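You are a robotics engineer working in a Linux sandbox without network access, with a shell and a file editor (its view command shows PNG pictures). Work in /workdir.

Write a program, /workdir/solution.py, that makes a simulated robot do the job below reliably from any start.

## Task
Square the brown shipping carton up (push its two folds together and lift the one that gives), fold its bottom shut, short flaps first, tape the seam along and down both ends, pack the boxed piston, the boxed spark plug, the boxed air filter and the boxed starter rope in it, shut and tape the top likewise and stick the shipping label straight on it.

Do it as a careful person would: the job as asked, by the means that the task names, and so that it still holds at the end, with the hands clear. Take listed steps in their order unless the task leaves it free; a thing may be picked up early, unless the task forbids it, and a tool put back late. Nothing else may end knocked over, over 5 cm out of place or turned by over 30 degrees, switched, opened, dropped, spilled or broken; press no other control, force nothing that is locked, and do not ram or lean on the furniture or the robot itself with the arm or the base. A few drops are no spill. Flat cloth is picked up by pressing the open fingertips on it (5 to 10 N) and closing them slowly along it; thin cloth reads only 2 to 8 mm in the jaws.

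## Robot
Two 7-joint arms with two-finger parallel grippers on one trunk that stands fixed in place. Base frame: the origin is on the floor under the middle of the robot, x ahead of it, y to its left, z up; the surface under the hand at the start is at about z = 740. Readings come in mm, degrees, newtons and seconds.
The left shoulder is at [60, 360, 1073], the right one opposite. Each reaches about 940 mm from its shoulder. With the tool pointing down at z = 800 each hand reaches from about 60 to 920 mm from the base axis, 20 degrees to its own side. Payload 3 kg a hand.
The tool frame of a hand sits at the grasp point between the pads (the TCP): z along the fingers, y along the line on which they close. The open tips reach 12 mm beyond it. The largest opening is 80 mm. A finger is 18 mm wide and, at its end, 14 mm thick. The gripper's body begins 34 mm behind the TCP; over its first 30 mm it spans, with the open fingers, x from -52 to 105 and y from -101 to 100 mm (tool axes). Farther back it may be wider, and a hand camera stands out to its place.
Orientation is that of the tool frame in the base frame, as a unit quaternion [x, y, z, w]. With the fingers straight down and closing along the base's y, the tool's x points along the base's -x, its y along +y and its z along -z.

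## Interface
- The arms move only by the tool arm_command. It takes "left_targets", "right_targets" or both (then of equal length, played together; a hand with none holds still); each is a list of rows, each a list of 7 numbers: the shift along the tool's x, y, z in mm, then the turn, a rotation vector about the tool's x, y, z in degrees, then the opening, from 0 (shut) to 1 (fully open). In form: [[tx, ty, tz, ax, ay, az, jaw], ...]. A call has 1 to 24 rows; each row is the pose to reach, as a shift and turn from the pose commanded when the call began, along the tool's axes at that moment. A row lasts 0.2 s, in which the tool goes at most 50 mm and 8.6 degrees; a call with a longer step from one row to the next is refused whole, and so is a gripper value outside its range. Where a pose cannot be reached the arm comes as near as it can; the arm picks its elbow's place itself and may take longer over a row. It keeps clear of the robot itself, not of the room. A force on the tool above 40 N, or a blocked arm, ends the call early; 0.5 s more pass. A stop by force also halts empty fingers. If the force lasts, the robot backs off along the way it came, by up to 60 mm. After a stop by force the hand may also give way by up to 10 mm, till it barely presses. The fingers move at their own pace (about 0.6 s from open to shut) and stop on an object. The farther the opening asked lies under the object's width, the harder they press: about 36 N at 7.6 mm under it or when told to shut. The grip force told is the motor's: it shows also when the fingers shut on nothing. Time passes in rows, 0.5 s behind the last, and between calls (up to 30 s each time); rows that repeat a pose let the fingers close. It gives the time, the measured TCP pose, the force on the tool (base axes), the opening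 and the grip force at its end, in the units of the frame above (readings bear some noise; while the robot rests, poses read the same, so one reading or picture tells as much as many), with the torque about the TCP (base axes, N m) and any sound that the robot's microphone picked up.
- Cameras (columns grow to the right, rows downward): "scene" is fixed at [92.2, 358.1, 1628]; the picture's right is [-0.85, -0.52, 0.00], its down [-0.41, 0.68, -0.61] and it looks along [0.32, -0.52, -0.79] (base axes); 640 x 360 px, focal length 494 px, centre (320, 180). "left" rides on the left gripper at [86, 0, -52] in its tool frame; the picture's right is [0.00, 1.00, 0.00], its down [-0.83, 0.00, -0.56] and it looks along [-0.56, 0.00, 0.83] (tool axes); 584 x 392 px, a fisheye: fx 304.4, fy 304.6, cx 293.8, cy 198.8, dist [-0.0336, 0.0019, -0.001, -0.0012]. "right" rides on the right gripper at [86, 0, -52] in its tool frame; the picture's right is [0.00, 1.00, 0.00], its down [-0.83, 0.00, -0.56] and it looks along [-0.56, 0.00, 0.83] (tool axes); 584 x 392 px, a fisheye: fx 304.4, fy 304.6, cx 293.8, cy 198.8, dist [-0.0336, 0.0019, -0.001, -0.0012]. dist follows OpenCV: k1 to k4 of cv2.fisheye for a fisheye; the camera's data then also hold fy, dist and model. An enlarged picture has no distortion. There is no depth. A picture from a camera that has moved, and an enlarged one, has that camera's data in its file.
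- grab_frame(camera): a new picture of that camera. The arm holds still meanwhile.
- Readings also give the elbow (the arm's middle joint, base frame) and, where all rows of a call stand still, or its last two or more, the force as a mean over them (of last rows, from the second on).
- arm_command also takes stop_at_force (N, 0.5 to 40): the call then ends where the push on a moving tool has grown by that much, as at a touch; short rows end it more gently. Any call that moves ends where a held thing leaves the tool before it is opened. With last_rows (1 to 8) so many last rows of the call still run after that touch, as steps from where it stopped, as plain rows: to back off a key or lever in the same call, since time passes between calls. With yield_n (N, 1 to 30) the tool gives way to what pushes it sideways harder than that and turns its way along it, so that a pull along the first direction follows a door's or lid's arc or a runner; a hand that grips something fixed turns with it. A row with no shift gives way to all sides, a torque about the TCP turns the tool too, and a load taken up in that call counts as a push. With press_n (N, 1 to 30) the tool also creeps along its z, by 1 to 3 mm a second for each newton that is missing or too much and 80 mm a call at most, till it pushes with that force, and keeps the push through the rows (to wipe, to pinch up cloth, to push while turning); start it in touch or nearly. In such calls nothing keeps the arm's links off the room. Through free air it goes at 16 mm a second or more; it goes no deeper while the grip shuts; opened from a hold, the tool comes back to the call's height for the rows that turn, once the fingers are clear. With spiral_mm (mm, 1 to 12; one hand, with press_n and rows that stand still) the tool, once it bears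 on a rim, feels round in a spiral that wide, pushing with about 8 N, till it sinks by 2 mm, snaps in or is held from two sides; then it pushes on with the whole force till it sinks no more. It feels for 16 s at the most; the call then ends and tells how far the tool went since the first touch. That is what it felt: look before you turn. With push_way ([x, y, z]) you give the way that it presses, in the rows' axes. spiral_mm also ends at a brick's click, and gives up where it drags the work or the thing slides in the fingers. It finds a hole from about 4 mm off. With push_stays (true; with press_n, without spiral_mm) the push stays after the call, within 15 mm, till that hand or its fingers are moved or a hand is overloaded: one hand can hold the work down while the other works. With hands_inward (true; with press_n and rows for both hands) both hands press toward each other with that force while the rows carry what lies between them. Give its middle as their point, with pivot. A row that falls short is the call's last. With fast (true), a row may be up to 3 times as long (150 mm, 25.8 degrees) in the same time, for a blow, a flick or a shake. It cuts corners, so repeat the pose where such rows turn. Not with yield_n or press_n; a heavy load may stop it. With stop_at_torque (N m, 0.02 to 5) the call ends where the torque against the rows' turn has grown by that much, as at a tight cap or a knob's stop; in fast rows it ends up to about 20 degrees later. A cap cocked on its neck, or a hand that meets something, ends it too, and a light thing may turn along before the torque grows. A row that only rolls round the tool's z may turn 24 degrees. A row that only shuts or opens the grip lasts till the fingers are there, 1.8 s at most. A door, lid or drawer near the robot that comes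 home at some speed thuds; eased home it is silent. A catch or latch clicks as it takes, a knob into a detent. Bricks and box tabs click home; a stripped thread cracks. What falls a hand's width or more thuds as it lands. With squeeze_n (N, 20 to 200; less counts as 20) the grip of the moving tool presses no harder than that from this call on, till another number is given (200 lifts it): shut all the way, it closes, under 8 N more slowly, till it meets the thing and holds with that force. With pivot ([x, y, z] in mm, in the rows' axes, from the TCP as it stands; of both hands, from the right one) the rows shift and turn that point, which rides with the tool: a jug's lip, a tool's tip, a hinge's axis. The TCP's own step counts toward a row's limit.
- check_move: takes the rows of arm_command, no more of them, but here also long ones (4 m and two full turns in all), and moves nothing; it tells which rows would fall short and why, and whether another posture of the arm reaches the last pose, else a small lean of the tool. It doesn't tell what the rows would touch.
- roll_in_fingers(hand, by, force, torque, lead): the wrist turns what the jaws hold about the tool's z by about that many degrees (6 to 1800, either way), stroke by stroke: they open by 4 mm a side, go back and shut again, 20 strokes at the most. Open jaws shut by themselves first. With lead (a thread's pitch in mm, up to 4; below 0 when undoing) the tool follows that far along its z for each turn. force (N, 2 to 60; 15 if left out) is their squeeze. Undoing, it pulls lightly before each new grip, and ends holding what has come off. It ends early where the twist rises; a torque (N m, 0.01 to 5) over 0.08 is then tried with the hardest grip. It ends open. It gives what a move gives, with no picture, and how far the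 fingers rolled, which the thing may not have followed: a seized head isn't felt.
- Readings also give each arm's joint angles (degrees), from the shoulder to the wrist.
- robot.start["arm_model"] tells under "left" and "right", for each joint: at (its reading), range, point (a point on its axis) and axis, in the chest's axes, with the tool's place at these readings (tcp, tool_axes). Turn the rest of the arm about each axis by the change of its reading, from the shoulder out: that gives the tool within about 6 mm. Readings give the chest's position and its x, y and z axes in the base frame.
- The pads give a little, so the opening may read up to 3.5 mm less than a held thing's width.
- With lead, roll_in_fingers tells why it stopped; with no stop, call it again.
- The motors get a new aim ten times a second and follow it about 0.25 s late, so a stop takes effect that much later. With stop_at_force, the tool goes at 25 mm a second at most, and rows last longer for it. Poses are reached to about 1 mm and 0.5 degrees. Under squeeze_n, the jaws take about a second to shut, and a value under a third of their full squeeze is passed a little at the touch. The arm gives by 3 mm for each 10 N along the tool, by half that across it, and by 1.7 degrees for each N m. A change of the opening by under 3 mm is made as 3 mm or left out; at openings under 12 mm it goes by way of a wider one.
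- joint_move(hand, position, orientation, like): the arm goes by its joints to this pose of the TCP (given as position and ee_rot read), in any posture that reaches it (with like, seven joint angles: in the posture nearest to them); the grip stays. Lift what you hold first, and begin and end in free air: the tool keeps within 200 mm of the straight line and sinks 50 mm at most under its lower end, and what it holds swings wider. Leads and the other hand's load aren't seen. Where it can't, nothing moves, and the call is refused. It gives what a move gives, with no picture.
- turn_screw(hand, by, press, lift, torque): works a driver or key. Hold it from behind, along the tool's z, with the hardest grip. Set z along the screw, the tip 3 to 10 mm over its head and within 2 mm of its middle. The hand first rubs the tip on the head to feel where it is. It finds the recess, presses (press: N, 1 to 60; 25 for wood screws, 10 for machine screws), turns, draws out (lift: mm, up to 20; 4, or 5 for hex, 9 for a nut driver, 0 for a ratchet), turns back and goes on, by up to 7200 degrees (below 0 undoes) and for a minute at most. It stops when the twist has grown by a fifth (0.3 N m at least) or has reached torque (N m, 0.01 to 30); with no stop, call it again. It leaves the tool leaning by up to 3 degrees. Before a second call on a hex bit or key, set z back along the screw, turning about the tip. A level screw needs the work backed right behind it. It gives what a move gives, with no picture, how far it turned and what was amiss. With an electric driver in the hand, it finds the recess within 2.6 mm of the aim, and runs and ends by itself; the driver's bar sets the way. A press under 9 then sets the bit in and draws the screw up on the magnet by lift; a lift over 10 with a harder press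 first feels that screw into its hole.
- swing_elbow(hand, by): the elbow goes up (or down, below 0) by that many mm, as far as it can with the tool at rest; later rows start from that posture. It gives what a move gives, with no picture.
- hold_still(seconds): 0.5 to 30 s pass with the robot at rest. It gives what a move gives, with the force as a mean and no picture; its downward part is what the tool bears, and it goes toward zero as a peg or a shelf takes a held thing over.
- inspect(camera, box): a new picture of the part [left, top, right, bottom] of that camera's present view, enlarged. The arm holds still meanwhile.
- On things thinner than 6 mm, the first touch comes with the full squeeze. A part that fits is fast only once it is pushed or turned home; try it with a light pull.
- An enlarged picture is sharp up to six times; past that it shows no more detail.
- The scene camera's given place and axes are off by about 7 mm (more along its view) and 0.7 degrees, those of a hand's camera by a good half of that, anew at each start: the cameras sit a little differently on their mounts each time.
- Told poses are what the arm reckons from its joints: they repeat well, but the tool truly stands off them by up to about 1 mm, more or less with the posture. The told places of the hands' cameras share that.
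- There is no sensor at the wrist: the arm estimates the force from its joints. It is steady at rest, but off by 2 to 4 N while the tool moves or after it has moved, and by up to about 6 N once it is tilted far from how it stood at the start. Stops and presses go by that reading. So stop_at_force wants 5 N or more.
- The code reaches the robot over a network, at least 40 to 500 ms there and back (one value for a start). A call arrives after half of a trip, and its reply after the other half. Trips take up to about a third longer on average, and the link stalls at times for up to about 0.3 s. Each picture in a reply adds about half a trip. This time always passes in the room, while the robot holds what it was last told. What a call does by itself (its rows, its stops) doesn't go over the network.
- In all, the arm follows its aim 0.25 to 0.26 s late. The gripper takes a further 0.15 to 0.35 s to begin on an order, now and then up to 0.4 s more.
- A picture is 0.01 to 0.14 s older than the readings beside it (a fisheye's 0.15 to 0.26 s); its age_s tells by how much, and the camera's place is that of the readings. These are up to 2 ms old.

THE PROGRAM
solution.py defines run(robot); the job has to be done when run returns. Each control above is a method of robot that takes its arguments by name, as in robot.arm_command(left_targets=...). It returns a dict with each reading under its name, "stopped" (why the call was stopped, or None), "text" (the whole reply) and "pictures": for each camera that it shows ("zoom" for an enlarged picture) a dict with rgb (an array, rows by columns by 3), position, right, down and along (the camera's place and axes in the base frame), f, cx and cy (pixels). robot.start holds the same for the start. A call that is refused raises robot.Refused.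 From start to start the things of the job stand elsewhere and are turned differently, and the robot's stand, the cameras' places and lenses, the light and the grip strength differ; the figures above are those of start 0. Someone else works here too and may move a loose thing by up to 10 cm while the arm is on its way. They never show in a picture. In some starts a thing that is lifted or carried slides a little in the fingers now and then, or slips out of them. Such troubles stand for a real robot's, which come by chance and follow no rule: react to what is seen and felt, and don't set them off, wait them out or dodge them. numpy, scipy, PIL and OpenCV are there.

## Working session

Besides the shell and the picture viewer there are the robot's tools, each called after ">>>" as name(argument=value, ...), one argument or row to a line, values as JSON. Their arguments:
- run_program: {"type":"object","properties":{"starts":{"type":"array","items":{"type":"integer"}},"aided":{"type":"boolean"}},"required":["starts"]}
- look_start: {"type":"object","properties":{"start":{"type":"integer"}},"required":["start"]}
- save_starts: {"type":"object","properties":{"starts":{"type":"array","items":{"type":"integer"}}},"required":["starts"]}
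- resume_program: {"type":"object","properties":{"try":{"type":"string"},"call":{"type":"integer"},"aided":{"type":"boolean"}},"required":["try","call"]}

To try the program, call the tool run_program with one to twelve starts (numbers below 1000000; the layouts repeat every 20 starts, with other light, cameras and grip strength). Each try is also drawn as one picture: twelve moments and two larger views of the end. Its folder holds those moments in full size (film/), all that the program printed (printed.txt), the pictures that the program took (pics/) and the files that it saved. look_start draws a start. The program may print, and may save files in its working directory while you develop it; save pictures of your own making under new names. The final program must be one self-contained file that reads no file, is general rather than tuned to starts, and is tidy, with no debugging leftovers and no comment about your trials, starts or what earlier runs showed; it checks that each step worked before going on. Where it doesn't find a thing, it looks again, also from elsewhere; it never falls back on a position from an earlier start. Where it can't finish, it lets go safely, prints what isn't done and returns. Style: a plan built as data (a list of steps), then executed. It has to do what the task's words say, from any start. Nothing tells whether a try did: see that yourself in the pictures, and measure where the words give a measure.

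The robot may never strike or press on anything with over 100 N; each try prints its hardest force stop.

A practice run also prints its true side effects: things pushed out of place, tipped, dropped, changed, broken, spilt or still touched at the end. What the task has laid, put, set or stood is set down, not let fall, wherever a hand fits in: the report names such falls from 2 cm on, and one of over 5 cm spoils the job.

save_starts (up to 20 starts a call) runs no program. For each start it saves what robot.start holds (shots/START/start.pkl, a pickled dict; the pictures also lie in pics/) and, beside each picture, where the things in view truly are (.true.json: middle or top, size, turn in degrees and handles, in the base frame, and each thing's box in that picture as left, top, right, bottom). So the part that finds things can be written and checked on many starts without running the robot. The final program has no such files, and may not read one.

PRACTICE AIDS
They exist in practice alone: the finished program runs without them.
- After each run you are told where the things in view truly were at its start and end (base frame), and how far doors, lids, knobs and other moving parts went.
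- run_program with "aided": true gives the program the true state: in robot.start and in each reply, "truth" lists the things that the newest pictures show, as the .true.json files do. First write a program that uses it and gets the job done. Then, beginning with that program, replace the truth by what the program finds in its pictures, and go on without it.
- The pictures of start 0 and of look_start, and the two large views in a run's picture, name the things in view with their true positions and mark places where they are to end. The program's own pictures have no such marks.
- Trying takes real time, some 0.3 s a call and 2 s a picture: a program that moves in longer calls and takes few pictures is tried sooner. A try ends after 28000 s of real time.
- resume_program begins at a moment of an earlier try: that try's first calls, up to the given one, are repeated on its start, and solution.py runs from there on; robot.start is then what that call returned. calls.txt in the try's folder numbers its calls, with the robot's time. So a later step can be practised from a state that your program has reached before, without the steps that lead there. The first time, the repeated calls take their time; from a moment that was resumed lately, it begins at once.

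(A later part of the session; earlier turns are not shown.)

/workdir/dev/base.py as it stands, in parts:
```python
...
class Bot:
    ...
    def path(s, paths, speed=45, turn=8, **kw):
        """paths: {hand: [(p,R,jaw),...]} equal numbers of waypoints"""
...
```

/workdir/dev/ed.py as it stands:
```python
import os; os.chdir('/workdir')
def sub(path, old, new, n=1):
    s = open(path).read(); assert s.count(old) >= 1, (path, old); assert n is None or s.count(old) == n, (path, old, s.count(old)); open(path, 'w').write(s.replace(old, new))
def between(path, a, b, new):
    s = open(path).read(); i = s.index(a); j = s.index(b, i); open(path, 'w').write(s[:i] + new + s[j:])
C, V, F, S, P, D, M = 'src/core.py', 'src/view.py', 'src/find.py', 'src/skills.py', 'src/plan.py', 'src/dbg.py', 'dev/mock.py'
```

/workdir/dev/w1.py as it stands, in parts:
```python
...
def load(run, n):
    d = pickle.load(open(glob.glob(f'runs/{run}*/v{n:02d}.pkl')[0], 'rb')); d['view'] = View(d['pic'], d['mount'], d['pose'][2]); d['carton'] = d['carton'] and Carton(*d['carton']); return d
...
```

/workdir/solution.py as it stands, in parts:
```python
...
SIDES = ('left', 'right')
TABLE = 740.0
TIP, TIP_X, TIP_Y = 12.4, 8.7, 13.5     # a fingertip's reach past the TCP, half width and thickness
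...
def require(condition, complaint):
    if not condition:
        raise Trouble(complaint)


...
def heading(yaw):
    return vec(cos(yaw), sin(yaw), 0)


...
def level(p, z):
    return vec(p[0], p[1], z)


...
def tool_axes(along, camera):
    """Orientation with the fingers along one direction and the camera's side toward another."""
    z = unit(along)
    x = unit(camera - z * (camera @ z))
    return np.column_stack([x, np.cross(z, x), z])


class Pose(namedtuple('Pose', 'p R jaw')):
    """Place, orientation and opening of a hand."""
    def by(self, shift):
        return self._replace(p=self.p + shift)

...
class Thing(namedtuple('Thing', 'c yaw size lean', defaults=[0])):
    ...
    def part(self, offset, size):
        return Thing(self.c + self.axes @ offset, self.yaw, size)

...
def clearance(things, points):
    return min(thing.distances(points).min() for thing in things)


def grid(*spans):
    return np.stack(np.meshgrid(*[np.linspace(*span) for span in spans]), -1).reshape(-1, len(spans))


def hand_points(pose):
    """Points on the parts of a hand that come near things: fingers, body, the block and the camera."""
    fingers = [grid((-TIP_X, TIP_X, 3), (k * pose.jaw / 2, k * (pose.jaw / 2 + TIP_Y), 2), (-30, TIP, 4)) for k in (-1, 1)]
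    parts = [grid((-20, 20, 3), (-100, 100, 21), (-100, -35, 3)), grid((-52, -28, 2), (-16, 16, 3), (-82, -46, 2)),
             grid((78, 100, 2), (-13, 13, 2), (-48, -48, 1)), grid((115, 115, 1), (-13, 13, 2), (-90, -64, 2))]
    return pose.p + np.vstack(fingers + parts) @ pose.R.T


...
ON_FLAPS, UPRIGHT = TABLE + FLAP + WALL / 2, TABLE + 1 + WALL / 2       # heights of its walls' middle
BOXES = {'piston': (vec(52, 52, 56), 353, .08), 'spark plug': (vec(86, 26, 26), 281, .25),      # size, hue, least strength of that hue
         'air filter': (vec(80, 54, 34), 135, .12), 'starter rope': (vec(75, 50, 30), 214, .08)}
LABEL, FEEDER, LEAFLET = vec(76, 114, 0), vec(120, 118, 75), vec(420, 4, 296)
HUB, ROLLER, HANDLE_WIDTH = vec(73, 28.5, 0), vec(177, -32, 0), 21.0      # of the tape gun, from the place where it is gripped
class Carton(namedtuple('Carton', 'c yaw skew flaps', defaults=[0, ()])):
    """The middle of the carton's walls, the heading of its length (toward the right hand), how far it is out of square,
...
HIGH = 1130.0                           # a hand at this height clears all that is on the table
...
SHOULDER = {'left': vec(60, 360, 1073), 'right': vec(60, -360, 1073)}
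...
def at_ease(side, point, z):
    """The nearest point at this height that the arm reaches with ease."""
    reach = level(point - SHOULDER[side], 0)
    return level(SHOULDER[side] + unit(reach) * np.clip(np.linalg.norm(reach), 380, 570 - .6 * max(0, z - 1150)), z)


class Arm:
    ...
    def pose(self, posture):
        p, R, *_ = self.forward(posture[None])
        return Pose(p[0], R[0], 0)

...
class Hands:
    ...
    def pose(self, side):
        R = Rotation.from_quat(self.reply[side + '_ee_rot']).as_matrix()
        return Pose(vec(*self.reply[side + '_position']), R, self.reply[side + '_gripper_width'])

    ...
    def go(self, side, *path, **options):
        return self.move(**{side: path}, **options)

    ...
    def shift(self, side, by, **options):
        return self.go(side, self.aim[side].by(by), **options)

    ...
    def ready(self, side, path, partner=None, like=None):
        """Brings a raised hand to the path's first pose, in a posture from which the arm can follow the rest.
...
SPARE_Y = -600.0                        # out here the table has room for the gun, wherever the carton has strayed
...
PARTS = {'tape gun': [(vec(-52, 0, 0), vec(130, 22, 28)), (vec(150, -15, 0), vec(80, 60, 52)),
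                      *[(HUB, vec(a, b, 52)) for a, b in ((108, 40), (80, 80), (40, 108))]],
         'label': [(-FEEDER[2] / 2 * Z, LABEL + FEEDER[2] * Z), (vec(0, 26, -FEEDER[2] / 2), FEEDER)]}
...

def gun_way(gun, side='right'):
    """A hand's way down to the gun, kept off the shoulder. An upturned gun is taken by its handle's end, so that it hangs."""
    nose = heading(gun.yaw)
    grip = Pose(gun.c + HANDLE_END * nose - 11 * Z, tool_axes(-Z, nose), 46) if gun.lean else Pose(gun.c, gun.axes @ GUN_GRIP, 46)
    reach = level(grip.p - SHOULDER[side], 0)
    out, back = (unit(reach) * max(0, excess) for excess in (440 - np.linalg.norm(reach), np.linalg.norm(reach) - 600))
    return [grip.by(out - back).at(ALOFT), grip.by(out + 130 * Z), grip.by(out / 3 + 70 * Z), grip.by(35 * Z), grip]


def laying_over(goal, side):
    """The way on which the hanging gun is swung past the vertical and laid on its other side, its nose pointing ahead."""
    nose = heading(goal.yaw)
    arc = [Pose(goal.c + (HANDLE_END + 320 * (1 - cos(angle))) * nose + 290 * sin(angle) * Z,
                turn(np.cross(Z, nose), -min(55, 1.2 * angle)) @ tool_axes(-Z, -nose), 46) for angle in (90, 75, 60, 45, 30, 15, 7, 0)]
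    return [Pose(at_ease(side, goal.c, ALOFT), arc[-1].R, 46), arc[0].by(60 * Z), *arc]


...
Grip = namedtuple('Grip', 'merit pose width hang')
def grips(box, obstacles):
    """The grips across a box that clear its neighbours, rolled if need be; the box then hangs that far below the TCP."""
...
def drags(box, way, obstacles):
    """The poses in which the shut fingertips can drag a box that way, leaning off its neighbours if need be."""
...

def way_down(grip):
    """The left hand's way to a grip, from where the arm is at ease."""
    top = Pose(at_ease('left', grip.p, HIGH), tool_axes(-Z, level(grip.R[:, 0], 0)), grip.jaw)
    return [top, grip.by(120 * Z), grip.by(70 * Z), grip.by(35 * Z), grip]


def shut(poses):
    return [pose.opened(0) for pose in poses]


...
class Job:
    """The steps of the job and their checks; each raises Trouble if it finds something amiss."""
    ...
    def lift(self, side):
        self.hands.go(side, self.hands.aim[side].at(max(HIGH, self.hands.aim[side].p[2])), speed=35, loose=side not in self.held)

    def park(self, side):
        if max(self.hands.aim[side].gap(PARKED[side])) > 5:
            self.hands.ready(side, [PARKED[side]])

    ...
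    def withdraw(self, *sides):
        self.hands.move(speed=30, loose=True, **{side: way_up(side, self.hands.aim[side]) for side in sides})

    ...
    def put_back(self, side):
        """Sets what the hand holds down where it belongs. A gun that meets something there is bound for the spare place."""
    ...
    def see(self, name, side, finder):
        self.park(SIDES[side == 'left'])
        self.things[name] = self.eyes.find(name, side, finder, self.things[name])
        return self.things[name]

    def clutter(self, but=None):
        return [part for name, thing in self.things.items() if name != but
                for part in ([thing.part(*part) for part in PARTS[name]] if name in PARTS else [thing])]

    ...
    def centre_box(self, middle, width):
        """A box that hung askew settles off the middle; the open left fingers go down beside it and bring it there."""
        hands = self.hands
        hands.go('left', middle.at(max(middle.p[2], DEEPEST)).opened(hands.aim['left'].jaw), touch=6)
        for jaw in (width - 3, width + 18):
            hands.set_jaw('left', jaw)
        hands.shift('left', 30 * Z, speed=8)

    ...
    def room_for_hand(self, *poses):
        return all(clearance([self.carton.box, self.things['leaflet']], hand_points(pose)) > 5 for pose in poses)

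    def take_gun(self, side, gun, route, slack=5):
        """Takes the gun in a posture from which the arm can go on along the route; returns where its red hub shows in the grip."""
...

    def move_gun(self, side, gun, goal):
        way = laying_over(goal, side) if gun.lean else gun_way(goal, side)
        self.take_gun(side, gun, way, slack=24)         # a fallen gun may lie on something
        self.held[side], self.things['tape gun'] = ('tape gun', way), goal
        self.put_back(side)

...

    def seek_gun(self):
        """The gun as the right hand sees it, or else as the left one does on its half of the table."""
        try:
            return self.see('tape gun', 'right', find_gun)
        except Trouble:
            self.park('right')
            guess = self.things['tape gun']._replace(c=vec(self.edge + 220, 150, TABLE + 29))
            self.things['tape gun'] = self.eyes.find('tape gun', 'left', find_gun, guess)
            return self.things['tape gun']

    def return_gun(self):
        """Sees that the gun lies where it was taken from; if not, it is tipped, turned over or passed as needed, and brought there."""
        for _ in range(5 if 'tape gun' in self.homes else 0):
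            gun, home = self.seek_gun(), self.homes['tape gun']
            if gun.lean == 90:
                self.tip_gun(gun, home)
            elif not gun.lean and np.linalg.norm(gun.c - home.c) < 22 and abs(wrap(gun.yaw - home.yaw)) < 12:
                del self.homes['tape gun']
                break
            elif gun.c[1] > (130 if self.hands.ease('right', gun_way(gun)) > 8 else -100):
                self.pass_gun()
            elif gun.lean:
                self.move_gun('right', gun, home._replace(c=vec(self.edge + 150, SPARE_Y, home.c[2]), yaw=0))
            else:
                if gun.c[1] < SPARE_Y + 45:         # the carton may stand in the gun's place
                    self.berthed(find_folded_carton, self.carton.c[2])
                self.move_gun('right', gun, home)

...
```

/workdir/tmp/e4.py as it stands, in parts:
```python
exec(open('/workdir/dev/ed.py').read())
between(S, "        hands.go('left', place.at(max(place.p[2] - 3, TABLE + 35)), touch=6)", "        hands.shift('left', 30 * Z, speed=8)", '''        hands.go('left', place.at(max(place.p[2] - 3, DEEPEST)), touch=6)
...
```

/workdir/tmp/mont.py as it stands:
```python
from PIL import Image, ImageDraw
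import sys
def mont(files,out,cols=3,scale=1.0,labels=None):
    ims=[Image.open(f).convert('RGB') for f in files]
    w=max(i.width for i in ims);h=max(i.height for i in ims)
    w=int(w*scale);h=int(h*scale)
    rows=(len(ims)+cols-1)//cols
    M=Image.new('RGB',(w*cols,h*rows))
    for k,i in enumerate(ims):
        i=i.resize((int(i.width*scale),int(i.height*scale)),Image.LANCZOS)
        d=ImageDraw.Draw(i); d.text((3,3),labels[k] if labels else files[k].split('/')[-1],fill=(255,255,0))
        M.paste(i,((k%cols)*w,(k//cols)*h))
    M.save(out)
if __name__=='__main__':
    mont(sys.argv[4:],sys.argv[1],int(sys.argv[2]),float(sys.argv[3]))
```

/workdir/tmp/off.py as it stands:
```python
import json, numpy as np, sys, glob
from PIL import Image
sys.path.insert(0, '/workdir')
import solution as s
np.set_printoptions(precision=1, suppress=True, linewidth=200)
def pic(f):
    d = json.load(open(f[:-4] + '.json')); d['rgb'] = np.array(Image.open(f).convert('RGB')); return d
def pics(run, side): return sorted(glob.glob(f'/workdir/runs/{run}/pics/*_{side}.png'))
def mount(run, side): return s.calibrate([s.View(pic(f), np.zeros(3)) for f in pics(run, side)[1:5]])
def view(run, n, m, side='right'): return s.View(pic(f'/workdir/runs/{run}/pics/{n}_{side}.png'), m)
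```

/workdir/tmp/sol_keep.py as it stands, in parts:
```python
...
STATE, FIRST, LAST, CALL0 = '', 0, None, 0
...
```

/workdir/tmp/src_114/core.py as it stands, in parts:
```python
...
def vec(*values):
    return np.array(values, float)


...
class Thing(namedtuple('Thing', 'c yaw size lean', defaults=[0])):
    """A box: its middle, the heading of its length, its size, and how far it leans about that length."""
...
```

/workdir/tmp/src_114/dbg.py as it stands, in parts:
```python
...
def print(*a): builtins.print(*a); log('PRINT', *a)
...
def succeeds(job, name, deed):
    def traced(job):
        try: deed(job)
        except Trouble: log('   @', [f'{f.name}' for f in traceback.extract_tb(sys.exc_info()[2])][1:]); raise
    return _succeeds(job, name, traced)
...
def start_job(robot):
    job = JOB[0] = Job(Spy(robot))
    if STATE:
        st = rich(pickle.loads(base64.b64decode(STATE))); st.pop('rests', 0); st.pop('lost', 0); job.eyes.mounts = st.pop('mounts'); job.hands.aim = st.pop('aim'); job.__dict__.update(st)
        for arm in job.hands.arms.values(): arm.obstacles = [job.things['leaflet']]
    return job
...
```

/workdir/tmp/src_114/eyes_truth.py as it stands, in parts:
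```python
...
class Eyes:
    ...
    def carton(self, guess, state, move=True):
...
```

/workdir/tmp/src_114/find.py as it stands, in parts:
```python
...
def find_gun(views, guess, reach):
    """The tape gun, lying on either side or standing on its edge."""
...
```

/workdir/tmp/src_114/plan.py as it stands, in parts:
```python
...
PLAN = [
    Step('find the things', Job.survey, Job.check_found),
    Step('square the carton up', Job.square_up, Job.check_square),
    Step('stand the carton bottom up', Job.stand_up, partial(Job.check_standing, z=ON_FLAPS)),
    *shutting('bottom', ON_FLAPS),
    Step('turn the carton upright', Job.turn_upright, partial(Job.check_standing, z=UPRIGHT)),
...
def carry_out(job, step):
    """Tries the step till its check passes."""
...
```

View /workdir/tmp/ends114.png

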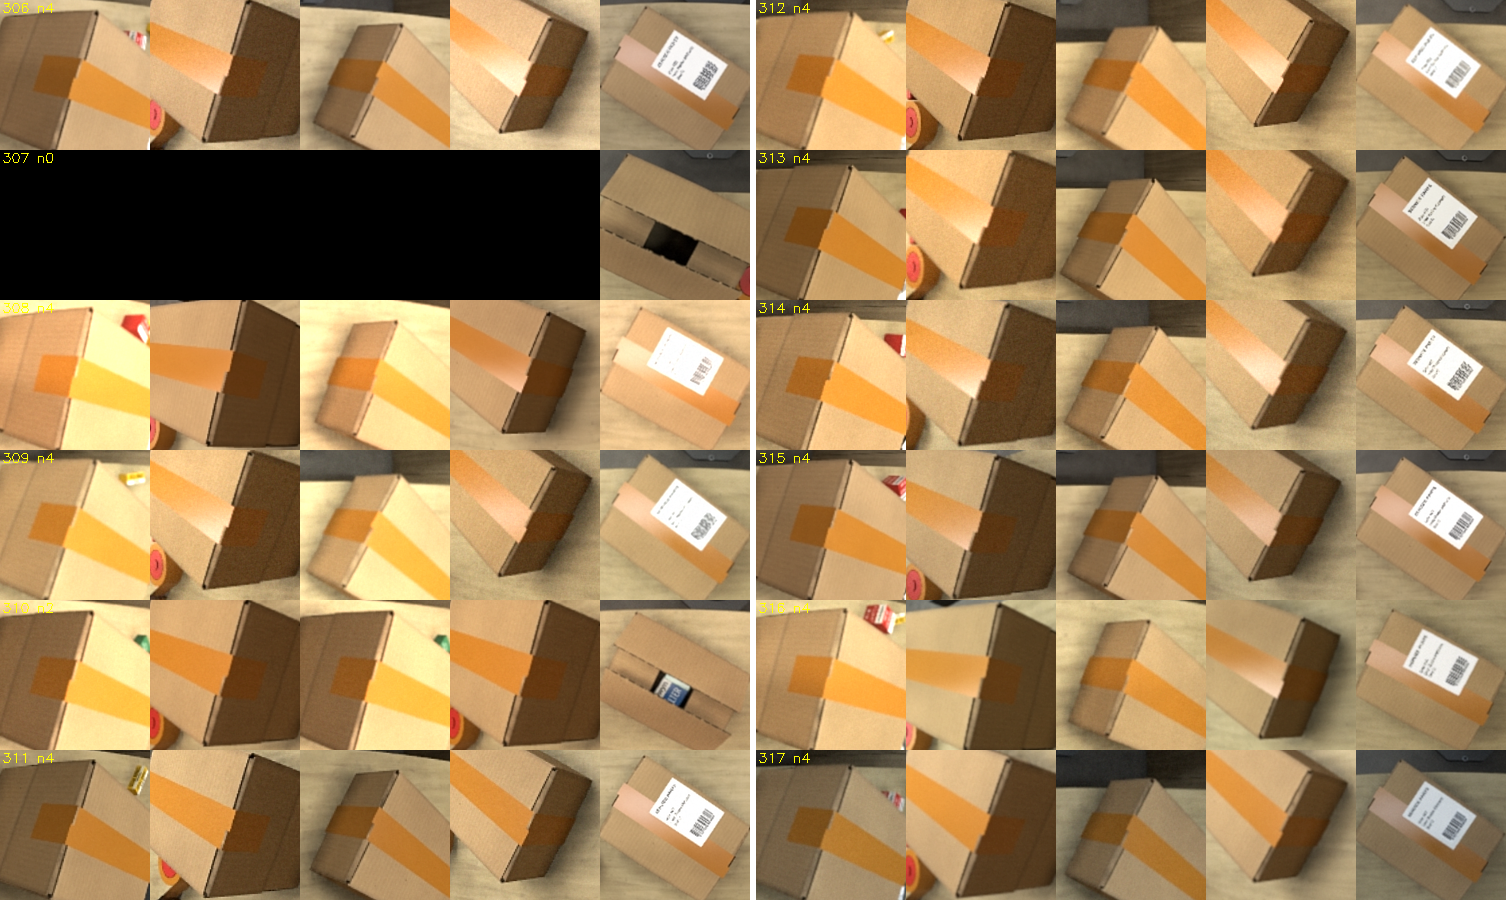

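```bash
cd /workdir; a=runs/114_start1307/pics; b=runs/114_start1310/pics; python3 tmp/mont.py tmp/a.png 3 0.9 $a/203_right.png $a/207_left.png $a/244_right.png $b/499_right.png $b/506_right.png $b/510_left.png; python3 - <<'E'
exec(open('/workdir/tmp/off.py').read())
for run,items in (('114_start1307',(('203','right'),('207','left'),('244','right'))),('114_start1310',(('499','right'),('503','right'),('506','right'),('510','left')))):
    ms={k:mount(run,k) for k in ('left','right')}
    for n,side in items:
        v=view(run,n,ms[side],side); g=s.Thing(s.vec(560,80,769),0,np.zeros(3))
        print(run,n,side,v.picture['position'], s.find_gun([v],g,150))
E
```

```text
114_start1307 203 right [444.9, 2.1, 1220.1] Thing(c=array([681.2, 292.2, 769. ]), yaw=np.float64(-88.13473577603698), size=array([0., 0., 0.]), lean=180)
114_start1307 207 left [583.1, 298.5, 1219.9] Thing(c=array([681.7, 290.6, 769. ]), yaw=np.float64(-89.1435491121813), size=array([0., 0., 0.]), lean=180)
114_start1307 244 right [456.9, -180.1, 1299.9] Thing(c=array([545.2,  27.1, 769. ]), yaw=np.float64(-42.924244191751875), size=array([0., 0., 0.]), lean=0)
114_start1310 499 right [439.7, 7.7, 1217.2] None
114_start1310 503 right [363.8, 72.2, 1216.4] None
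114_start1310 506 right [429.8, -92.3, 1219.9] None
114_start1310 510 left [495.2, 149.8, 1218.0] Thing(c=array([622., 182., 825.]), yaw=np.float64(-130.10090754621223), size=array([0., 0., 0.]), lean=90)
```

View /workdir/tmp/a.png

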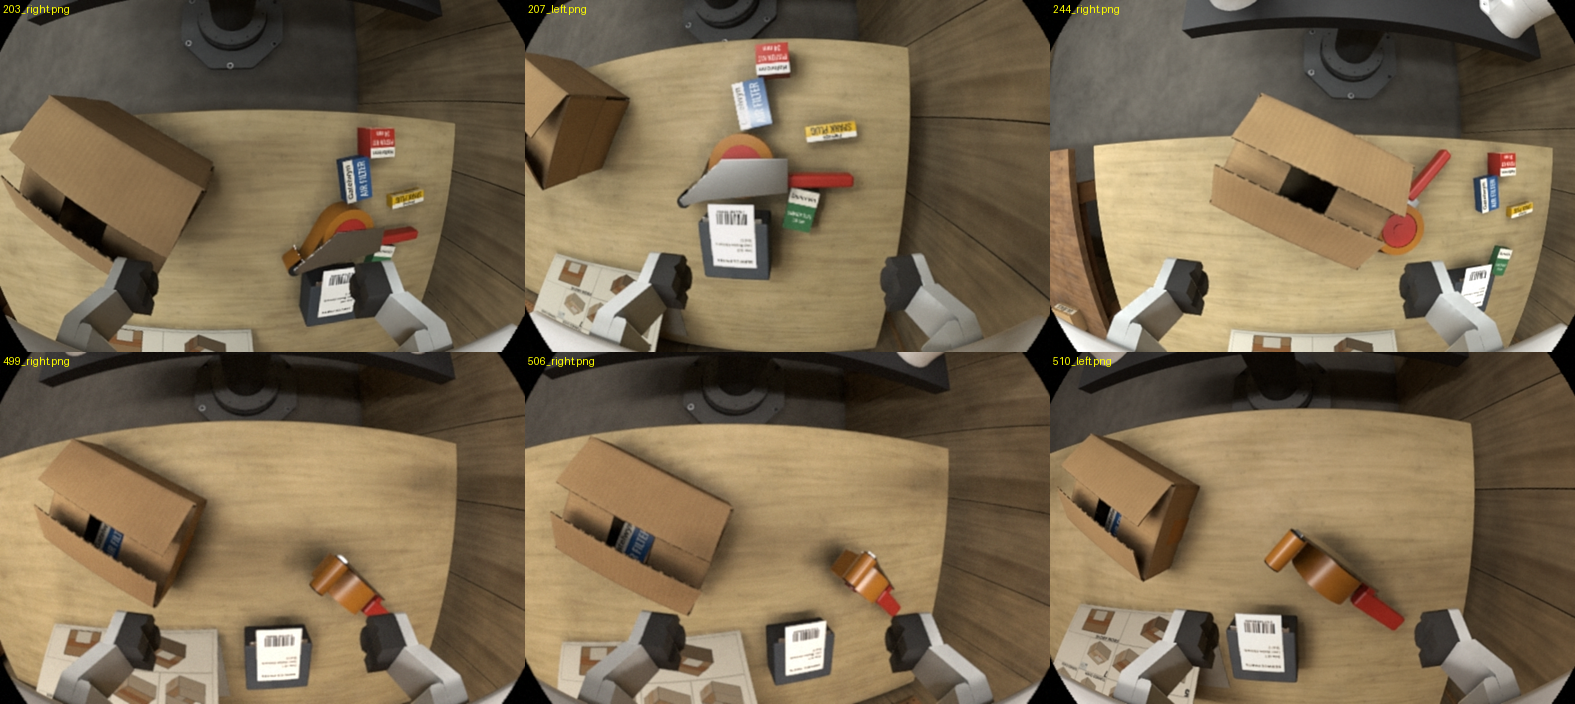

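```bash
cd /workdir; sed -n '/def see_boxes/,/def centre_box/p' src/skills.py; grep -n "^HUB\|^ROLLER\|^HANDLE_W\|^HIGH\|^TIP" src/*.py; sed -n '/^class Thing/,/^class Carton/p' src/core.py; sed -n '/^class Carton/,/^BOXES/p' src/core.py | head -40; sed -n '/^def gun_shape/,/^def /p' src/view.py; cat tmp/x1011.py; ls -d runs/*/s18.pkl runs/*/s07.pkl | tr '\n' ' '
```

```text
    def see_boxes(self, name):
        """Looks at this box and its neighbours; returns what is around it."""
        self.see(name, 'left', partial(find_box, name))
        for other in BOXES.keys() & self.things.keys() - {name}:
            self.things[other] = find_box(other, [self.eyes.views['left']], self.things[other], 20) or self.things[other]
        return [*self.clutter(but=name), self.carton.box]

    def draw_clear(self, name, obstacles):
        """Drags a box under the shut fingertips to where the hand has room to take it."""
        hands, box = self.hands, self.things[name]

        def merit(way):
            goal = box._replace(c=box.c + way)
            free = min(clearance(obstacles, box.points() + k * way) for k in (.3, .6, 1))
            best = max((grip.merit for grip in grips(goal, obstacles)), default=-9)
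            return best - max(0, 8 - free, self.edge + 60 - goal.c[0]) - np.linalg.norm(way) / 25

        way = max((length * heading(yaw) for length in (25, 45, 70) for yaw in range(0, 360, 30)), key=merit)
        top = self.easiest(drags(box, way, obstacles)).pose
        hands.ready('left', [*way_down(top), top.by(way)])
        hands.go('left', top.by(120 * Z), top.by(15 * Z), speed=30)
        require(hands.go('left', top.by(-8 * Z), speed=2.5, touch=6), f'the fingers missed the {name}')
        self.things[name] = box._replace(c=box.c + way)
        hands.shift('left', way - 2 * Z, speed=5)
        hands.shift('left', 25 * Z, speed=8)
        self.lift('left')

    def easiest(self, options):
        """The grip with most merit, less what the left arm lacks in ease for it."""
        best = Grip(-np.inf, None, 0, 0)
        for grip in sorted(options, key=lambda grip: -grip.merit):
            if grip.merit > best.merit:
                ease = self.hands.ease('left', way_down(grip.pose))
                best = max(best, grip._replace(merit=grip.merit - max(0, 8 - ease)), key=lambda grip: grip.merit)
        require(best.pose, 'there is no room for the hand')
        return best

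    def centre_box(self, middle, width):
src/core.py:18:TIP, TIP_X, TIP_Y = 12.4, 8.7, 13.5     # a fingertip's reach past the TCP, half width and thickness
src/core.py:151:HUB, ROLLER, HANDLE_WIDTH = vec(73, 28.5, 0), vec(177, -32, 0), 21.0      # of the tape gun, from the place where it is gripped
src/core.py:183:HIGH = 1130.0                           # a hand at this height clears all that is on the table
class Thing(namedtuple('Thing', 'c yaw size lean', defaults=[0])):
    """A box: its middle, the heading of its length, its size, and how far it leans about that length."""

    @property
    def axes(self):
        return turn(Z, self.yaw) @ turn(X, self.lean)

    def part(self, offset, size):
        return Thing(self.c + self.axes @ offset, self.yaw, size)

    def points(self):
        return self.c + grid(*[(-side / 2, side / 2, int(side / 25 + 2)) for side in self.size]) @ self.axes.T

    def distances(self, points):
        """How far the points are from the box, below 0 for those inside."""
        beyond = abs((points - self.c) @ self.axes) - self.size / 2
        return np.linalg.norm(np.maximum(beyond, 0), axis=-1) + np.minimum(beyond.max(-1), 0)


def clearance(things, points):
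    return min(thing.distances(points).min() for thing in things)


def grid(*spans):
    return np.stack(np.meshgrid(*[np.linspace(*span) for span in spans]), -1).reshape(-1, len(spans))


def hand_points(pose):
    """Points on the parts of a hand that come near things: fingers, body, the block and the camera."""
    fingers = [grid((-TIP_X, TIP_X, 3), (k * pose.jaw / 2, k * (pose.jaw / 2 + TIP_Y), 2), (-30, TIP, 4)) for k in (-1, 1)]
    parts = [grid((-20, 20, 3), (-100, 100, 21), (-100, -35, 3)), grid((-52, -28, 2), (-16, 16, 3), (-82, -46, 2)),
             grid((78, 100, 2), (-13, 13, 2), (-48, -48, 1)), grid((115, 115, 1), (-13, 13, 2), (-90, -64, 2))]
    return pose.p + np.vstack(fingers + parts) @ pose.R.T


def steps_between(a, b, mm, degrees):
    length, angle = a.gap(b)
    return int(np.ceil(max(1, length / mm, angle / degrees)))


def on_wall(point, normal, back, tilt, jaw):
    """Both fingertips set edge-on against a wall, the hand coming from `back` and leaning off the wall by tilt.

    Past 90 degrees the tips rock over onto their other edge.
    """
    R = tool_axes(-back * cos(tilt) - normal * sin(tilt), normal * cos(tilt) - back * sin(tilt))
    rocked = 2 * TIP_X * (tilt > 90)
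    return Pose(point - rocked * back - R @ vec(rocked - TIP_X, 0, TIP), R, jaw)


# ---------------------------------------------------------------- the things of the job

LENGTH, WIDTH, WALL, FLAP, BOARD = 240.0, 170.0, 102.0, 85.0, 3.5       # the carton, between its hinges
ON_FLAPS, UPRIGHT = TABLE + FLAP + WALL / 2, TABLE + 1 + WALL / 2       # heights of its walls' middle
BOXES = {'piston': (vec(52, 52, 56), 353, .08), 'spark plug': (vec(86, 26, 26), 281, .25),      # size, hue, least strength of that hue
         'air filter': (vec(80, 54, 34), 135, .12), 'starter rope': (vec(75, 50, 30), 214, .08)}
LABEL, FEEDER, LEAFLET = vec(76, 114, 0), vec(120, 118, 75), vec(420, 4, 296)
HUB, ROLLER, HANDLE_WIDTH = vec(73, 28.5, 0), vec(177, -32, 0), 21.0      # of the tape gun, from the place where it is gripped


class Carton(namedtuple('Carton', 'c yaw skew flaps', defaults=[0, ()])):
class Carton(namedtuple('Carton', 'c yaw skew flaps', defaults=[0, ()])):
    """The middle of the carton's walls, the heading of its length (toward the right hand), how far it is out of square,
    and the angles of those upper flaps that have been folded: right short, left short, near long, far long."""

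    @property
    def along(self):
        return heading(self.yaw)

    @property
    def across(self):
        return heading(self.yaw + 90)

    @property
    def top(self):
        return self.c + (WALL / 2 + BOARD) * Z

    @property
    def box(self):
        """The room that it takes with its flaps standing."""
        return Thing(level(self.c, TABLE + (WALL + FLAP) / 2), self.yaw, vec(LENGTH + 2 * BOARD, WIDTH + 2 * BOARD, WALL + FLAP))

    def outward(self, point):
        """The way off the end wall for a point beyond it, else nothing."""
        along = (point - self.c) @ self.along
        return self.along * np.sign(along) * (abs(along) > LENGTH / 2)


# ---------------------------------------------------------------- arms

HIGH = 1130.0                           # a hand at this height clears all that is on the table
LEFT_BOUND = 520.0                      # the room's wall may stand this near
SHOULDER = {'left': vec(60, 360, 1073), 'right': vec(60, -360, 1073)}
PARKED = {'left': Pose(vec(430, 300, HIGH), tool_axes(-Z, -X), 80), 'right': Pose(vec(430, -520, HIGH), tool_axes(-Z, -X), 80)}
HAND_RODS = [(vec(0, 0, -245), vec(0, 0, -125), 50, 3), (vec(0, -72, -68), vec(0, 72, -68), 34, 4), (vec(-40, 0, -64), vec(96, 0, -64), 24, 3)]


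def at_ease(side, point, z):
    """The nearest point at this height that the arm reaches with ease."""
    reach = level(point - SHOULDER[side], 0)
    return level(SHOULDER[side] + unit(reach) * np.clip(np.linalg.norm(reach), 380, 570 - .6 * max(0, z - 1150)), z)
def gun_shape(lean, x, y, yaw):
    """The outline of the tape gun's handle, its rims and, if it is upside down, its plate; x and y give the place to grip."""
    handle = borders(np.array([[[vec(-115, -HANDLE_WIDTH / 2, TABLE + 39), 128 * X, HANDLE_WIDTH * Y]]]))[0, [0, 1, 0, 1, 0, 1, 2, 3]]
    rims = [[level(HUB, TABLE + 55) + radius * heading(angle), radius * (heading(angle + 20) - heading(angle))]
            for radius in (37.5, 54.5) for angle in (range(20, 160, 20) if lean else range(0, 360, 20))]
    corners = [level(corner, TABLE + 55) for corner in ((150, 3), (107, 39), (0, 39), (0, -17), (148, -31))]
    plate = [[a, b - a] for a, b in zip(corners, corners[1:])] * 3 if lean else []
    return placed(np.array([*handle, *rims, *plate]) * (1, cos(lean), 1), x, y, yaw)


def edge_match(views, shape, spread):
def run(robot):
    job = start_job(robot)
    job.eyes.mounts = {'left': vec(*MOUNTS[0]), 'right': vec(*MOUNTS[1])}
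    h = job.hands
    h.aim = {s: h.pose(s) for s in SIDES}; h.aim['right'] = h.aim['right'].opened(0); h.aim['left'] = h.aim['left'].opened(80)
    gun = job.things['tape gun']; job.homes['tape gun'] = gun; job.held['right'] = 'tape gun', gun_way(gun)
    h.arms['right'].load = [(a @ GUN_GRIP, b @ GUN_GRIP, radius, n) for a, b, radius, n in GUN_RODS]
    job.let_go()
    log('held', list(job.held))
    succeeds(job, 'check', PLAN[18].check)
    for i, step in list(enumerate(PLAN))[18:]:
        log(f'== {i} {step.name} [{job.hands.robot.t:.0f}s]')
        if not carry_out(job, step): print('GAVE UP', step.name); return
    print('done')
MOUNTS = [[-0.221, 0.294, 0.231], [-0.11, -0.138, -0.253]]
runs/057_start3/s07.pkl runs/057_start3/s18.pkl runs/058_start202/s07.pkl runs/058_start207/s07.pkl runs/058_start218/s07.pkl runs/058_start219/s07.pkl runs/060_start218/s07.pkl runs/061_start218/s07.pkl runs/061_start302/s07.pkl runs/061_start307/s07.pkl runs/061_start307/s18.pkl runs/061_start311/s07.pkl runs/061_start311/s18.pkl runs/061_start312/s07.pkl runs/061_start319/s07.pkl runs/061_start319/s18.pkl runs/068_start402/s07.pkl runs/068_start403/s07.pkl runs/068_start403/s18.pkl runs/068_start405/s07.pkl runs/068_start405/s18.pkl runs/068_start406/s07.pkl runs/068_start412/s07.pkl runs/068_start413/s07.pkl runs/068_start413/s18.pkl runs/068_start418/s07.pkl runs/068_start419/s07.pkl runs/068_start419/s18.pkl runs/070_start403/s07.pkl runs/071_start403/s07.pkl runs/072_start403/s07.pkl runs/073_start403/s07.pkl runs/074_start403/s07.pkl runs/075_start403/s07.pkl runs/076_start500/s07.pkl runs/076_start501/s07.pkl runs/076_start501/s18.pkl runs/076_start504/s07.pkl runs/076_start504/s18.pkl runs/076_start507/s07.pkl runs/076_start507/s18.pkl runs/076_start508/s07.pkl runs/076_start508/s18.pkl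 runs/076_start509/s07.pkl runs/076_start509/s18.pkl runs/076_start510/s07.pkl runs/076_start510/s18.pkl runs/076_start511/s07.pkl runs/076_start511/s18.pkl runs/076_start514/s07.pkl runs/076_start514/s18.pkl runs/076_start515/s07.pkl runs/077_start500/s07.pkl runs/080_start500/s07.pkl runs/081_start500/s07.pkl runs/082_start500/s07.pkl runs/083_start500/s07.pkl runs/084_start500/s07.pkl runs/085_start500/s07.pkl runs/086_start500/s07.pkl runs/087_start500/s07.pkl runs/088_start500/s07.pkl runs/089_start600/s07.pkl runs/089_start600/s18.pkl runs/089_start602/s07.pkl runs/089_start602/s18.pkl runs/089_start603/s07.pkl runs/089_start603/s18.pkl runs/089_start605/s07.pkl runs/089_start605/s18.pkl runs/089_start606/s07.pkl runs/089_start606/s18.pkl runs/089_start609/s07.pkl runs/089_start609/s18.pkl runs/089_start612/s07.pkl runs/089_start612/s18.pkl runs/089_start613/s07.pkl runs/089_start616/s07.pkl runs/089_start616/s18.pkl runs/089_start617/s07.pkl runs/089_start617/s18.pkl runs/089_start618/s07.pkl runs/089_start619/s07.pkl runs/089_start619/s18.pkl runs/093_start701/s07.pkl runs/093_start701/s18.pkl runs/093_start703/s07.pkl runs/093_start703/s18.pkl runs/093_start704/s07.pkl runs/093_start704/s18.pkl runs/093_start707/s07.pkl runs/093_start707/s18.pkl runs/093_start708/s07.pkl runs/093_start708/s18.pkl runs/093_start710/s07.pkl runs/093_start710/s18.pkl runs/093_start711/s07.pkl runs/093_start711/s18.pkl runs/093_start712/s07.pkl runs/093_start712/s18.pkl runs/093_start713/s07.pkl runs/093_start713/s18.pkl runs/093_start714/s07.pkl runs/093_start715/s07.pkl runs/093_start715/s18.pkl runs/093_start718/s07.pkl runs/093_start718/s18.pkl runs/096_start800/s07.pkl runs/096_start800/s18.pkl runs/096_start801/s07.pkl runs/096_start801/s18.pkl runs/096_start802/s07.pkl runs/096_start802/s18.pkl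 runs/096_start803/s07.pkl runs/096_start803/s18.pkl runs/096_start805/s07.pkl runs/096_start805/s18.pkl runs/096_start806/s07.pkl runs/096_start806/s18.pkl runs/096_start809/s07.pkl runs/096_start809/s18.pkl runs/096_start810/s07.pkl runs/096_start810/s18.pkl runs/096_start814/s07.pkl runs/096_start814/s18.pkl runs/096_start816/s07.pkl runs/096_start816/s18.pkl runs/096_start817/s07.pkl runs/096_start817/s18.pkl runs/096_start819/s07.pkl runs/096_start819/s18.pkl runs/102_start900/s07.pkl runs/102_start900/s18.pkl runs/102_start901/s07.pkl runs/102_start901/s18.pkl runs/102_start902/s07.pkl runs/102_start902/s18.pkl runs/102_start903/s07.pkl runs/102_start903/s18.pkl runs/102_start906/s07.pkl runs/102_start906/s18.pkl runs/102_start909/s07.pkl runs/102_start909/s18.pkl runs/102_start910/s07.pkl runs/102_start910/s18.pkl runs/102_start914/s07.pkl runs/102_start914/s18.pkl runs/102_start917/s07.pkl runs/102_start917/s18.pkl runs/102_start920/s07.pkl runs/102_start920/s18.pkl runs/102_start922/s07.pkl runs/102_start922/s18.pkl runs/102_start942/s07.pkl 
```

```bash
cd /workdir; python3 - <<'E'
exec(open('/workdir/dev/ed.py').read())
between(S, "def way_down(", "def shut(", '''def way_down(grip, side='left'):
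    """A hand's way to a grip, from where the arm is at ease."""
    top = Pose(at_ease(side, grip.p, HIGH), tool_axes(-Z, level(grip.R[:, 0], 0)), grip.jaw)
    return [top, grip.by(120 * Z), grip.by(70 * Z), grip.by(35 * Z), grip]


''')
between(S, "    def draw_clear(", "    def centre_box(", '''    def drag(self, side, name, part, way, obstacles, press):
        """Slides a thing that way under the shut fingertips, which bear on this part of it and give by `press`."""
        hands, top = self.hands, self.easiest(drags(part, way, obstacles), side).pose
        self.park(SIDES[side == 'left'])
        hands.ready(side, [*way_down(top, side), top.by(way)])
        hands.go(side, top.by(120 * Z), top.by(15 * Z), speed=30)
        require(hands.go(side, top.by(-8 * Z), speed=2.5, touch=6), f'the fingers missed the {name}')
        self.things[name] = self.things[name]._replace(c=self.things[name].c + way)
        hands.shift(side, way - press * Z, speed=5)
        hands.shift(side, 25 * Z, speed=8)
        self.lift(side)

    def draw_clear(self, name, obstacles):
        """Drags a box to where the hand has room to take it."""
        box = self.things[name]

        def merit(way):
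            goal = box._replace(c=box.c + way)
            free = min(clearance(obstacles, box.points() + k * way) for k in (.3, .6, 1))
            best = max((grip.merit for grip in grips(goal, obstacles)), default=-9)
            return best - max(0, 8 - free, self.edge + 60 - goal.c[0]) - np.linalg.norm(way) / 25

        way = max((length * heading(yaw) for length in (25, 45, 70) for yaw in range(0, 360, 30)), key=merit)
        self.drag('left', name, box, way, obstacles, 2)

    def easiest(self, options, side='left'):
        """The grip with most merit, less what the arm lacks in ease for it."""
        best = Grip(-np.inf, None, 0, 0)
        for grip in sorted(options, key=lambda grip: -grip.merit):
            if grip.merit > best.merit:
                ease = self.hands.ease(side, way_down(grip.pose, side))
                best = max(best, grip._replace(merit=grip.merit - max(0, 8 - ease)), key=lambda grip: grip.merit)
        require(best.pose, 'there is no room for the hand')
        return best

''')
between(S, "    def move_gun(", "    def seek_gun(", '''    def draw_gun_clear(self, gun):
        """Drags the gun by its hub to where a hand has room to take it."""
        obstacles, hub = [*self.clutter(but='tape gun'), self.carton.box], gun.part(HUB, vec(0, 0, 52))
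        body, hand = gun_points(gun), hand_points(gun_way(gun)[-1])
        untouched = min(8, clearance(obstacles, body))

        def merit(way):
            free, (x, y, _) = min(clearance(obstacles, body + k * way) for k in (.3, .6, 1)), hub.c + way
            harm = max(0, untouched - free, self.edge + 90 - x, SPARE_Y - y)
            return min(25, clearance(obstacles, hand + way)) - 2 * harm - np.linalg.norm(way) / 15

        way = max((length * heading(yaw) for length in (40, 70, 100, 130) for yaw in range(0, 360, 20)), key=merit)
        self.drag(SIDES[int(hub.c[1] < -60)], 'tape gun', hub, way, obstacles, 4)

    def move_gun(self, side, gun, goal):
        """Carries the gun to the goal, right side up; where the hand has no room for that, it is only drawn clear."""
        if self.room_for_hand(gun_way(gun)[-1]):
            way = laying_over(goal, side) if gun.lean else gun_way(goal, side)
            self.take_gun(side, gun, way, slack=24)     # a fallen gun may lie on something
            self.held[side], self.things['tape gun'] = ('tape gun', way), goal
            self.put_back(side)
        else:
            self.draw_gun_clear(gun)

    def pass_gun(self):
        """With the left hand, lays the gun on a free spot where the right one can take it."""
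        gun, obstacles = self.see('tape gun', 'left', find_gun), [*self.clutter(but='tape gun'), self.carton.box]
        require(gun.lean != 90, 'the tape gun stands on its edge')
        if gun.lean:                    # the left arm turns it over only far out, toward the right, and it swings meanwhile
            xs, ys, yaws, margin = (520, 640, 5), (60, 330, 10), (-60, -45), 40
        else:
            xs, ys, yaws, margin = (self.edge + 90, self.edge + 300, 8), (-30, 120, 6), (0, 20, 40, 60), 15

        def merit(goal):
            points = np.vstack([hand_points(gun_way(goal)[-1]), gun_points(goal)])
            room = min(clearance(obstacles, points) + margin - 15, clearance([self.carton.box], points), margin)
            return room - np.linalg.norm(goal.c - SHOULDER['right']) / 30

        self.move_gun('left', gun, max((Thing(c, yaw, gun.size) for c in grid(xs, ys, (gun.c[2], gun.c[2], 1)) for yaw in yaws), key=merit))

    def tip_gun(self, gun, home):
        """Pushes a gun that stands on its edge over: right side up, unless it would fall toward the table's rim."""
        side, inward = ('left', vec(self.edge + 220, 150, 0)) if gun.c[1] > 0 else ('right', home.c)
        hands, aside = self.hands, heading(gun.yaw + 90)
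        aside *= np.sign((inward - gun.c) @ aside + 60)
        pushes = [[Pose(level(gun.c + k * aside, TABLE + 95 + TIP), tool_axes(-Z, back), 0) for k in (-65, 30)] for back in (-X, -Y, Y)]
        first, last = next((push for push in pushes if self.room_for_hand(*push)), (None, None))
        require(first, 'there is no room to tip the tape gun over')
        self.park(SIDES[side == 'left'])
        hands.ready(side, [*way_down(first, side), last, last.by(100 * Z)])
        hands.go(side, first.by(100 * Z), first, speed=25)
        hands.go(side, last, speed=5)
        self.things['tape gun'] = home._replace(c=level(gun.c + 50 * aside - 73 * heading(gun.yaw), home.c[2]), yaw=gun.yaw)
        self.withdraw(side)

''')
sub(S, "def gun_way(gun, side='right'):", '''def gun_points(gun):
    return np.vstack([gun.part(*part).points() for part in PARTS['tape gun']])


def gun_way(gun, side='right'):''')
sub(S, "for _ in range(5 if 'tape gun' in self.homes else 0):", "for _ in range(7 if 'tape gun' in self.homes else 0):")
E
src/mk -f; cat > tmp/t4.py <<'E'
exec(open('/workdir/tmp/off.py').read())
import pickle
from solution import *
start=pickle.load(open(sorted(glob.glob('/workdir/shots/*/start.pkl'))[0],'rb'))
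class R: pass
r=R(); r.start=start
job=Job(r); job.edge=430; job.carton=Carton(vec(532,-180,ON_FLAPS),236)
def B(n,x,y,yaw): sz=BOXES[n][0]; return Thing(vec(x,y,TABLE+sz[2]/2),yaw,sz)
job.things={'label':Thing(vec(770,200,815),270,LABEL),'leaflet':Thing(vec(979,-180,873),270,LEAFLET,-27),'tape gun':Thing(vec(681,291,769),-89,np.zeros(3),180),
 'piston':B('piston',482,267,3),'spark plug':B('spark plug',602,363,-81),'air filter':B('air filter',567,219,5),'starter rope':B('starter rope',739,312,-14)}
job.see=lambda *a: job.things['tape gun']
def mg(side,gun,goal):
    way=laying_over(goal,side) if gun.lean else gun_way(goal,side)
    print(goal, job.hands.ease(side,way), job.hands.ease('right',gun_way(goal)), clearance([job.carton.box],gun_points(goal)), clearance(job.clutter('tape gun'),gun_points(goal)), clearance(job.clutter('tape gun'),hand_points(way[-1])))
job.move_gun=mg
job.pass_gun()
job.things['tape gun']=job.things['tape gun']._replace(lean=0); job.pass_gun()
job.carton=Carton(vec(508,-180,ON_FLAPS),245); g=job.things['tape gun']=Thing(vec(545,27,769),-43,np.zeros(3))
def dr(side,name,part,way,obs,press): t=job.easiest(drags(part,way,obs),side); print(side,way,t.merit,t.pose.p, clearance([job.carton.box],hand_points(gun_way(g)[-1])), clearance([job.carton.box],hand_points(gun_way(g)[-1])+way))
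job.drag=dr; job.draw_gun_clear(g)
job.edge=280; job.carton=Carton(vec(492,-205,UPRIGHT),242); job.things['leaflet']=Thing(vec(827,-256,873),270,LEAFLET,-27)
job.park=lambda s:None; job.withdraw=lambda s:None
job.hands.ready=lambda side,path: print(side, job.hands.ease(side,path), path[-2].p)
job.hands.go=lambda *a,**k:None
home=Thing(vec(500,-506,769),0,np.zeros(3))
for c,yaw in (((622,182),-130),((500,60),20),((700,300),-60),((560,-440),10),((450,-560),-40),((600,-20),-40)): job.tip_gun(Thing(vec(*c,825),yaw,np.zeros(3),90),home)
E
python3 tmp/t4.py; python3 - <<'E'
exec(open('/workdir/tmp/off.py').read())
for run in ('114_start1307','114_start1310'): print([mount(run,k).round(3).tolist() for k in ('left','right')])
E
```

```text
ok 1889 lines
Thing(c=array([550., 120., 769.]), yaw=-45, size=array([0., 0., 0.]), lean=0) 12.352135088297175 37.83016736217835 54.84981165229749 25.37322385308467 8.935927118199837
Thing(c=array([520.,  90., 769.]), yaw=0, size=array([0., 0., 0.]), lean=0) 16.821221647694273 22.192190843571957 103.11350484089904 19.84598791775212 35.861568087886724
left [-20.   34.6   0. ] 5.0 [617.8  -1.9 807.4] -6.666106863509583 27.45907674365985
left 29.636339447880474 [599.  201.3 847.4]
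left 25.166917810153556 [489.7  88.2 847.4]
left 32.15328977110937 [674.  285.  847.4]
right 24.312070621257494 [ 554.8 -410.5  847.4]
right 23.72005367365888 [ 469.3 -537.   847.4]
[[0.047, 0.25, -0.217], [0.388, 0.85, -0.22]]
[[-0.235, 0.009, 0.295], [0.046, 0.317, -0.27]]
Traceback (most recent call last):
  File "/workdir/tmp/t4.py", line 26, in <module>
    for c,yaw in (((622,182),-130),((500,60),20),((700,300),-60),((560,-440),10),((450,-560),-40),((600,-20),-40)): job.tip_gun(Thing(vec(*c,825),yaw,np.zeros(3),90),home)
                                                                                                                    ~~~~~~~~~~~^^^^^^^^^^^^^^^^^^^^^^^^^^^^^^^^^^^^^^^^^^^^
  File "/workdir/solution.py", line 1644, in tip_gun
    require(first, 'there is no room to tip the tape gun over')
    ~~~~~~~^^^^^^^^^^^^^^^^^^^^^^^^^^^^^^^^^^^^^^^^^^^^^^^^^^^^
  File "/workdir/solution.py", line 27, in require
    raise Trouble(complaint)
solution.Trouble: there is no room to tip the tape gun over
```

```bash
cd /workdir; cat > tmp/x1307.py <<'E'
def run(robot):
    job = start_job(robot)
    job.eyes.mounts = {'left': vec(*MOUNTS[0]), 'right': vec(*MOUNTS[1])}
    h = job.hands
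    h.aim = {s: h.pose(s) for s in SIDES}
    gun = job.things['tape gun']; job.homes['tape gun'] = gun
    job.things['tape gun'] = gun._replace(c=vec(*GUESS, gun.c[2]))
    succeeds(job, 'check', PLAN[FIRST].check)
    if not carry_out(job, PLAN[8]): print('GAVE UP')
    print('done')
E
(cat tmp/x1307.py; echo "MOUNTS, GUESS = [[0.047, 0.25, -0.217], [0.388, 0.85, -0.22]], (580, 40)") > tmp/xa.py; src/mk 093_start707 7 -x tmp/xa.py
```

```text
resume 093_start707 134
ok 2031 lines
```

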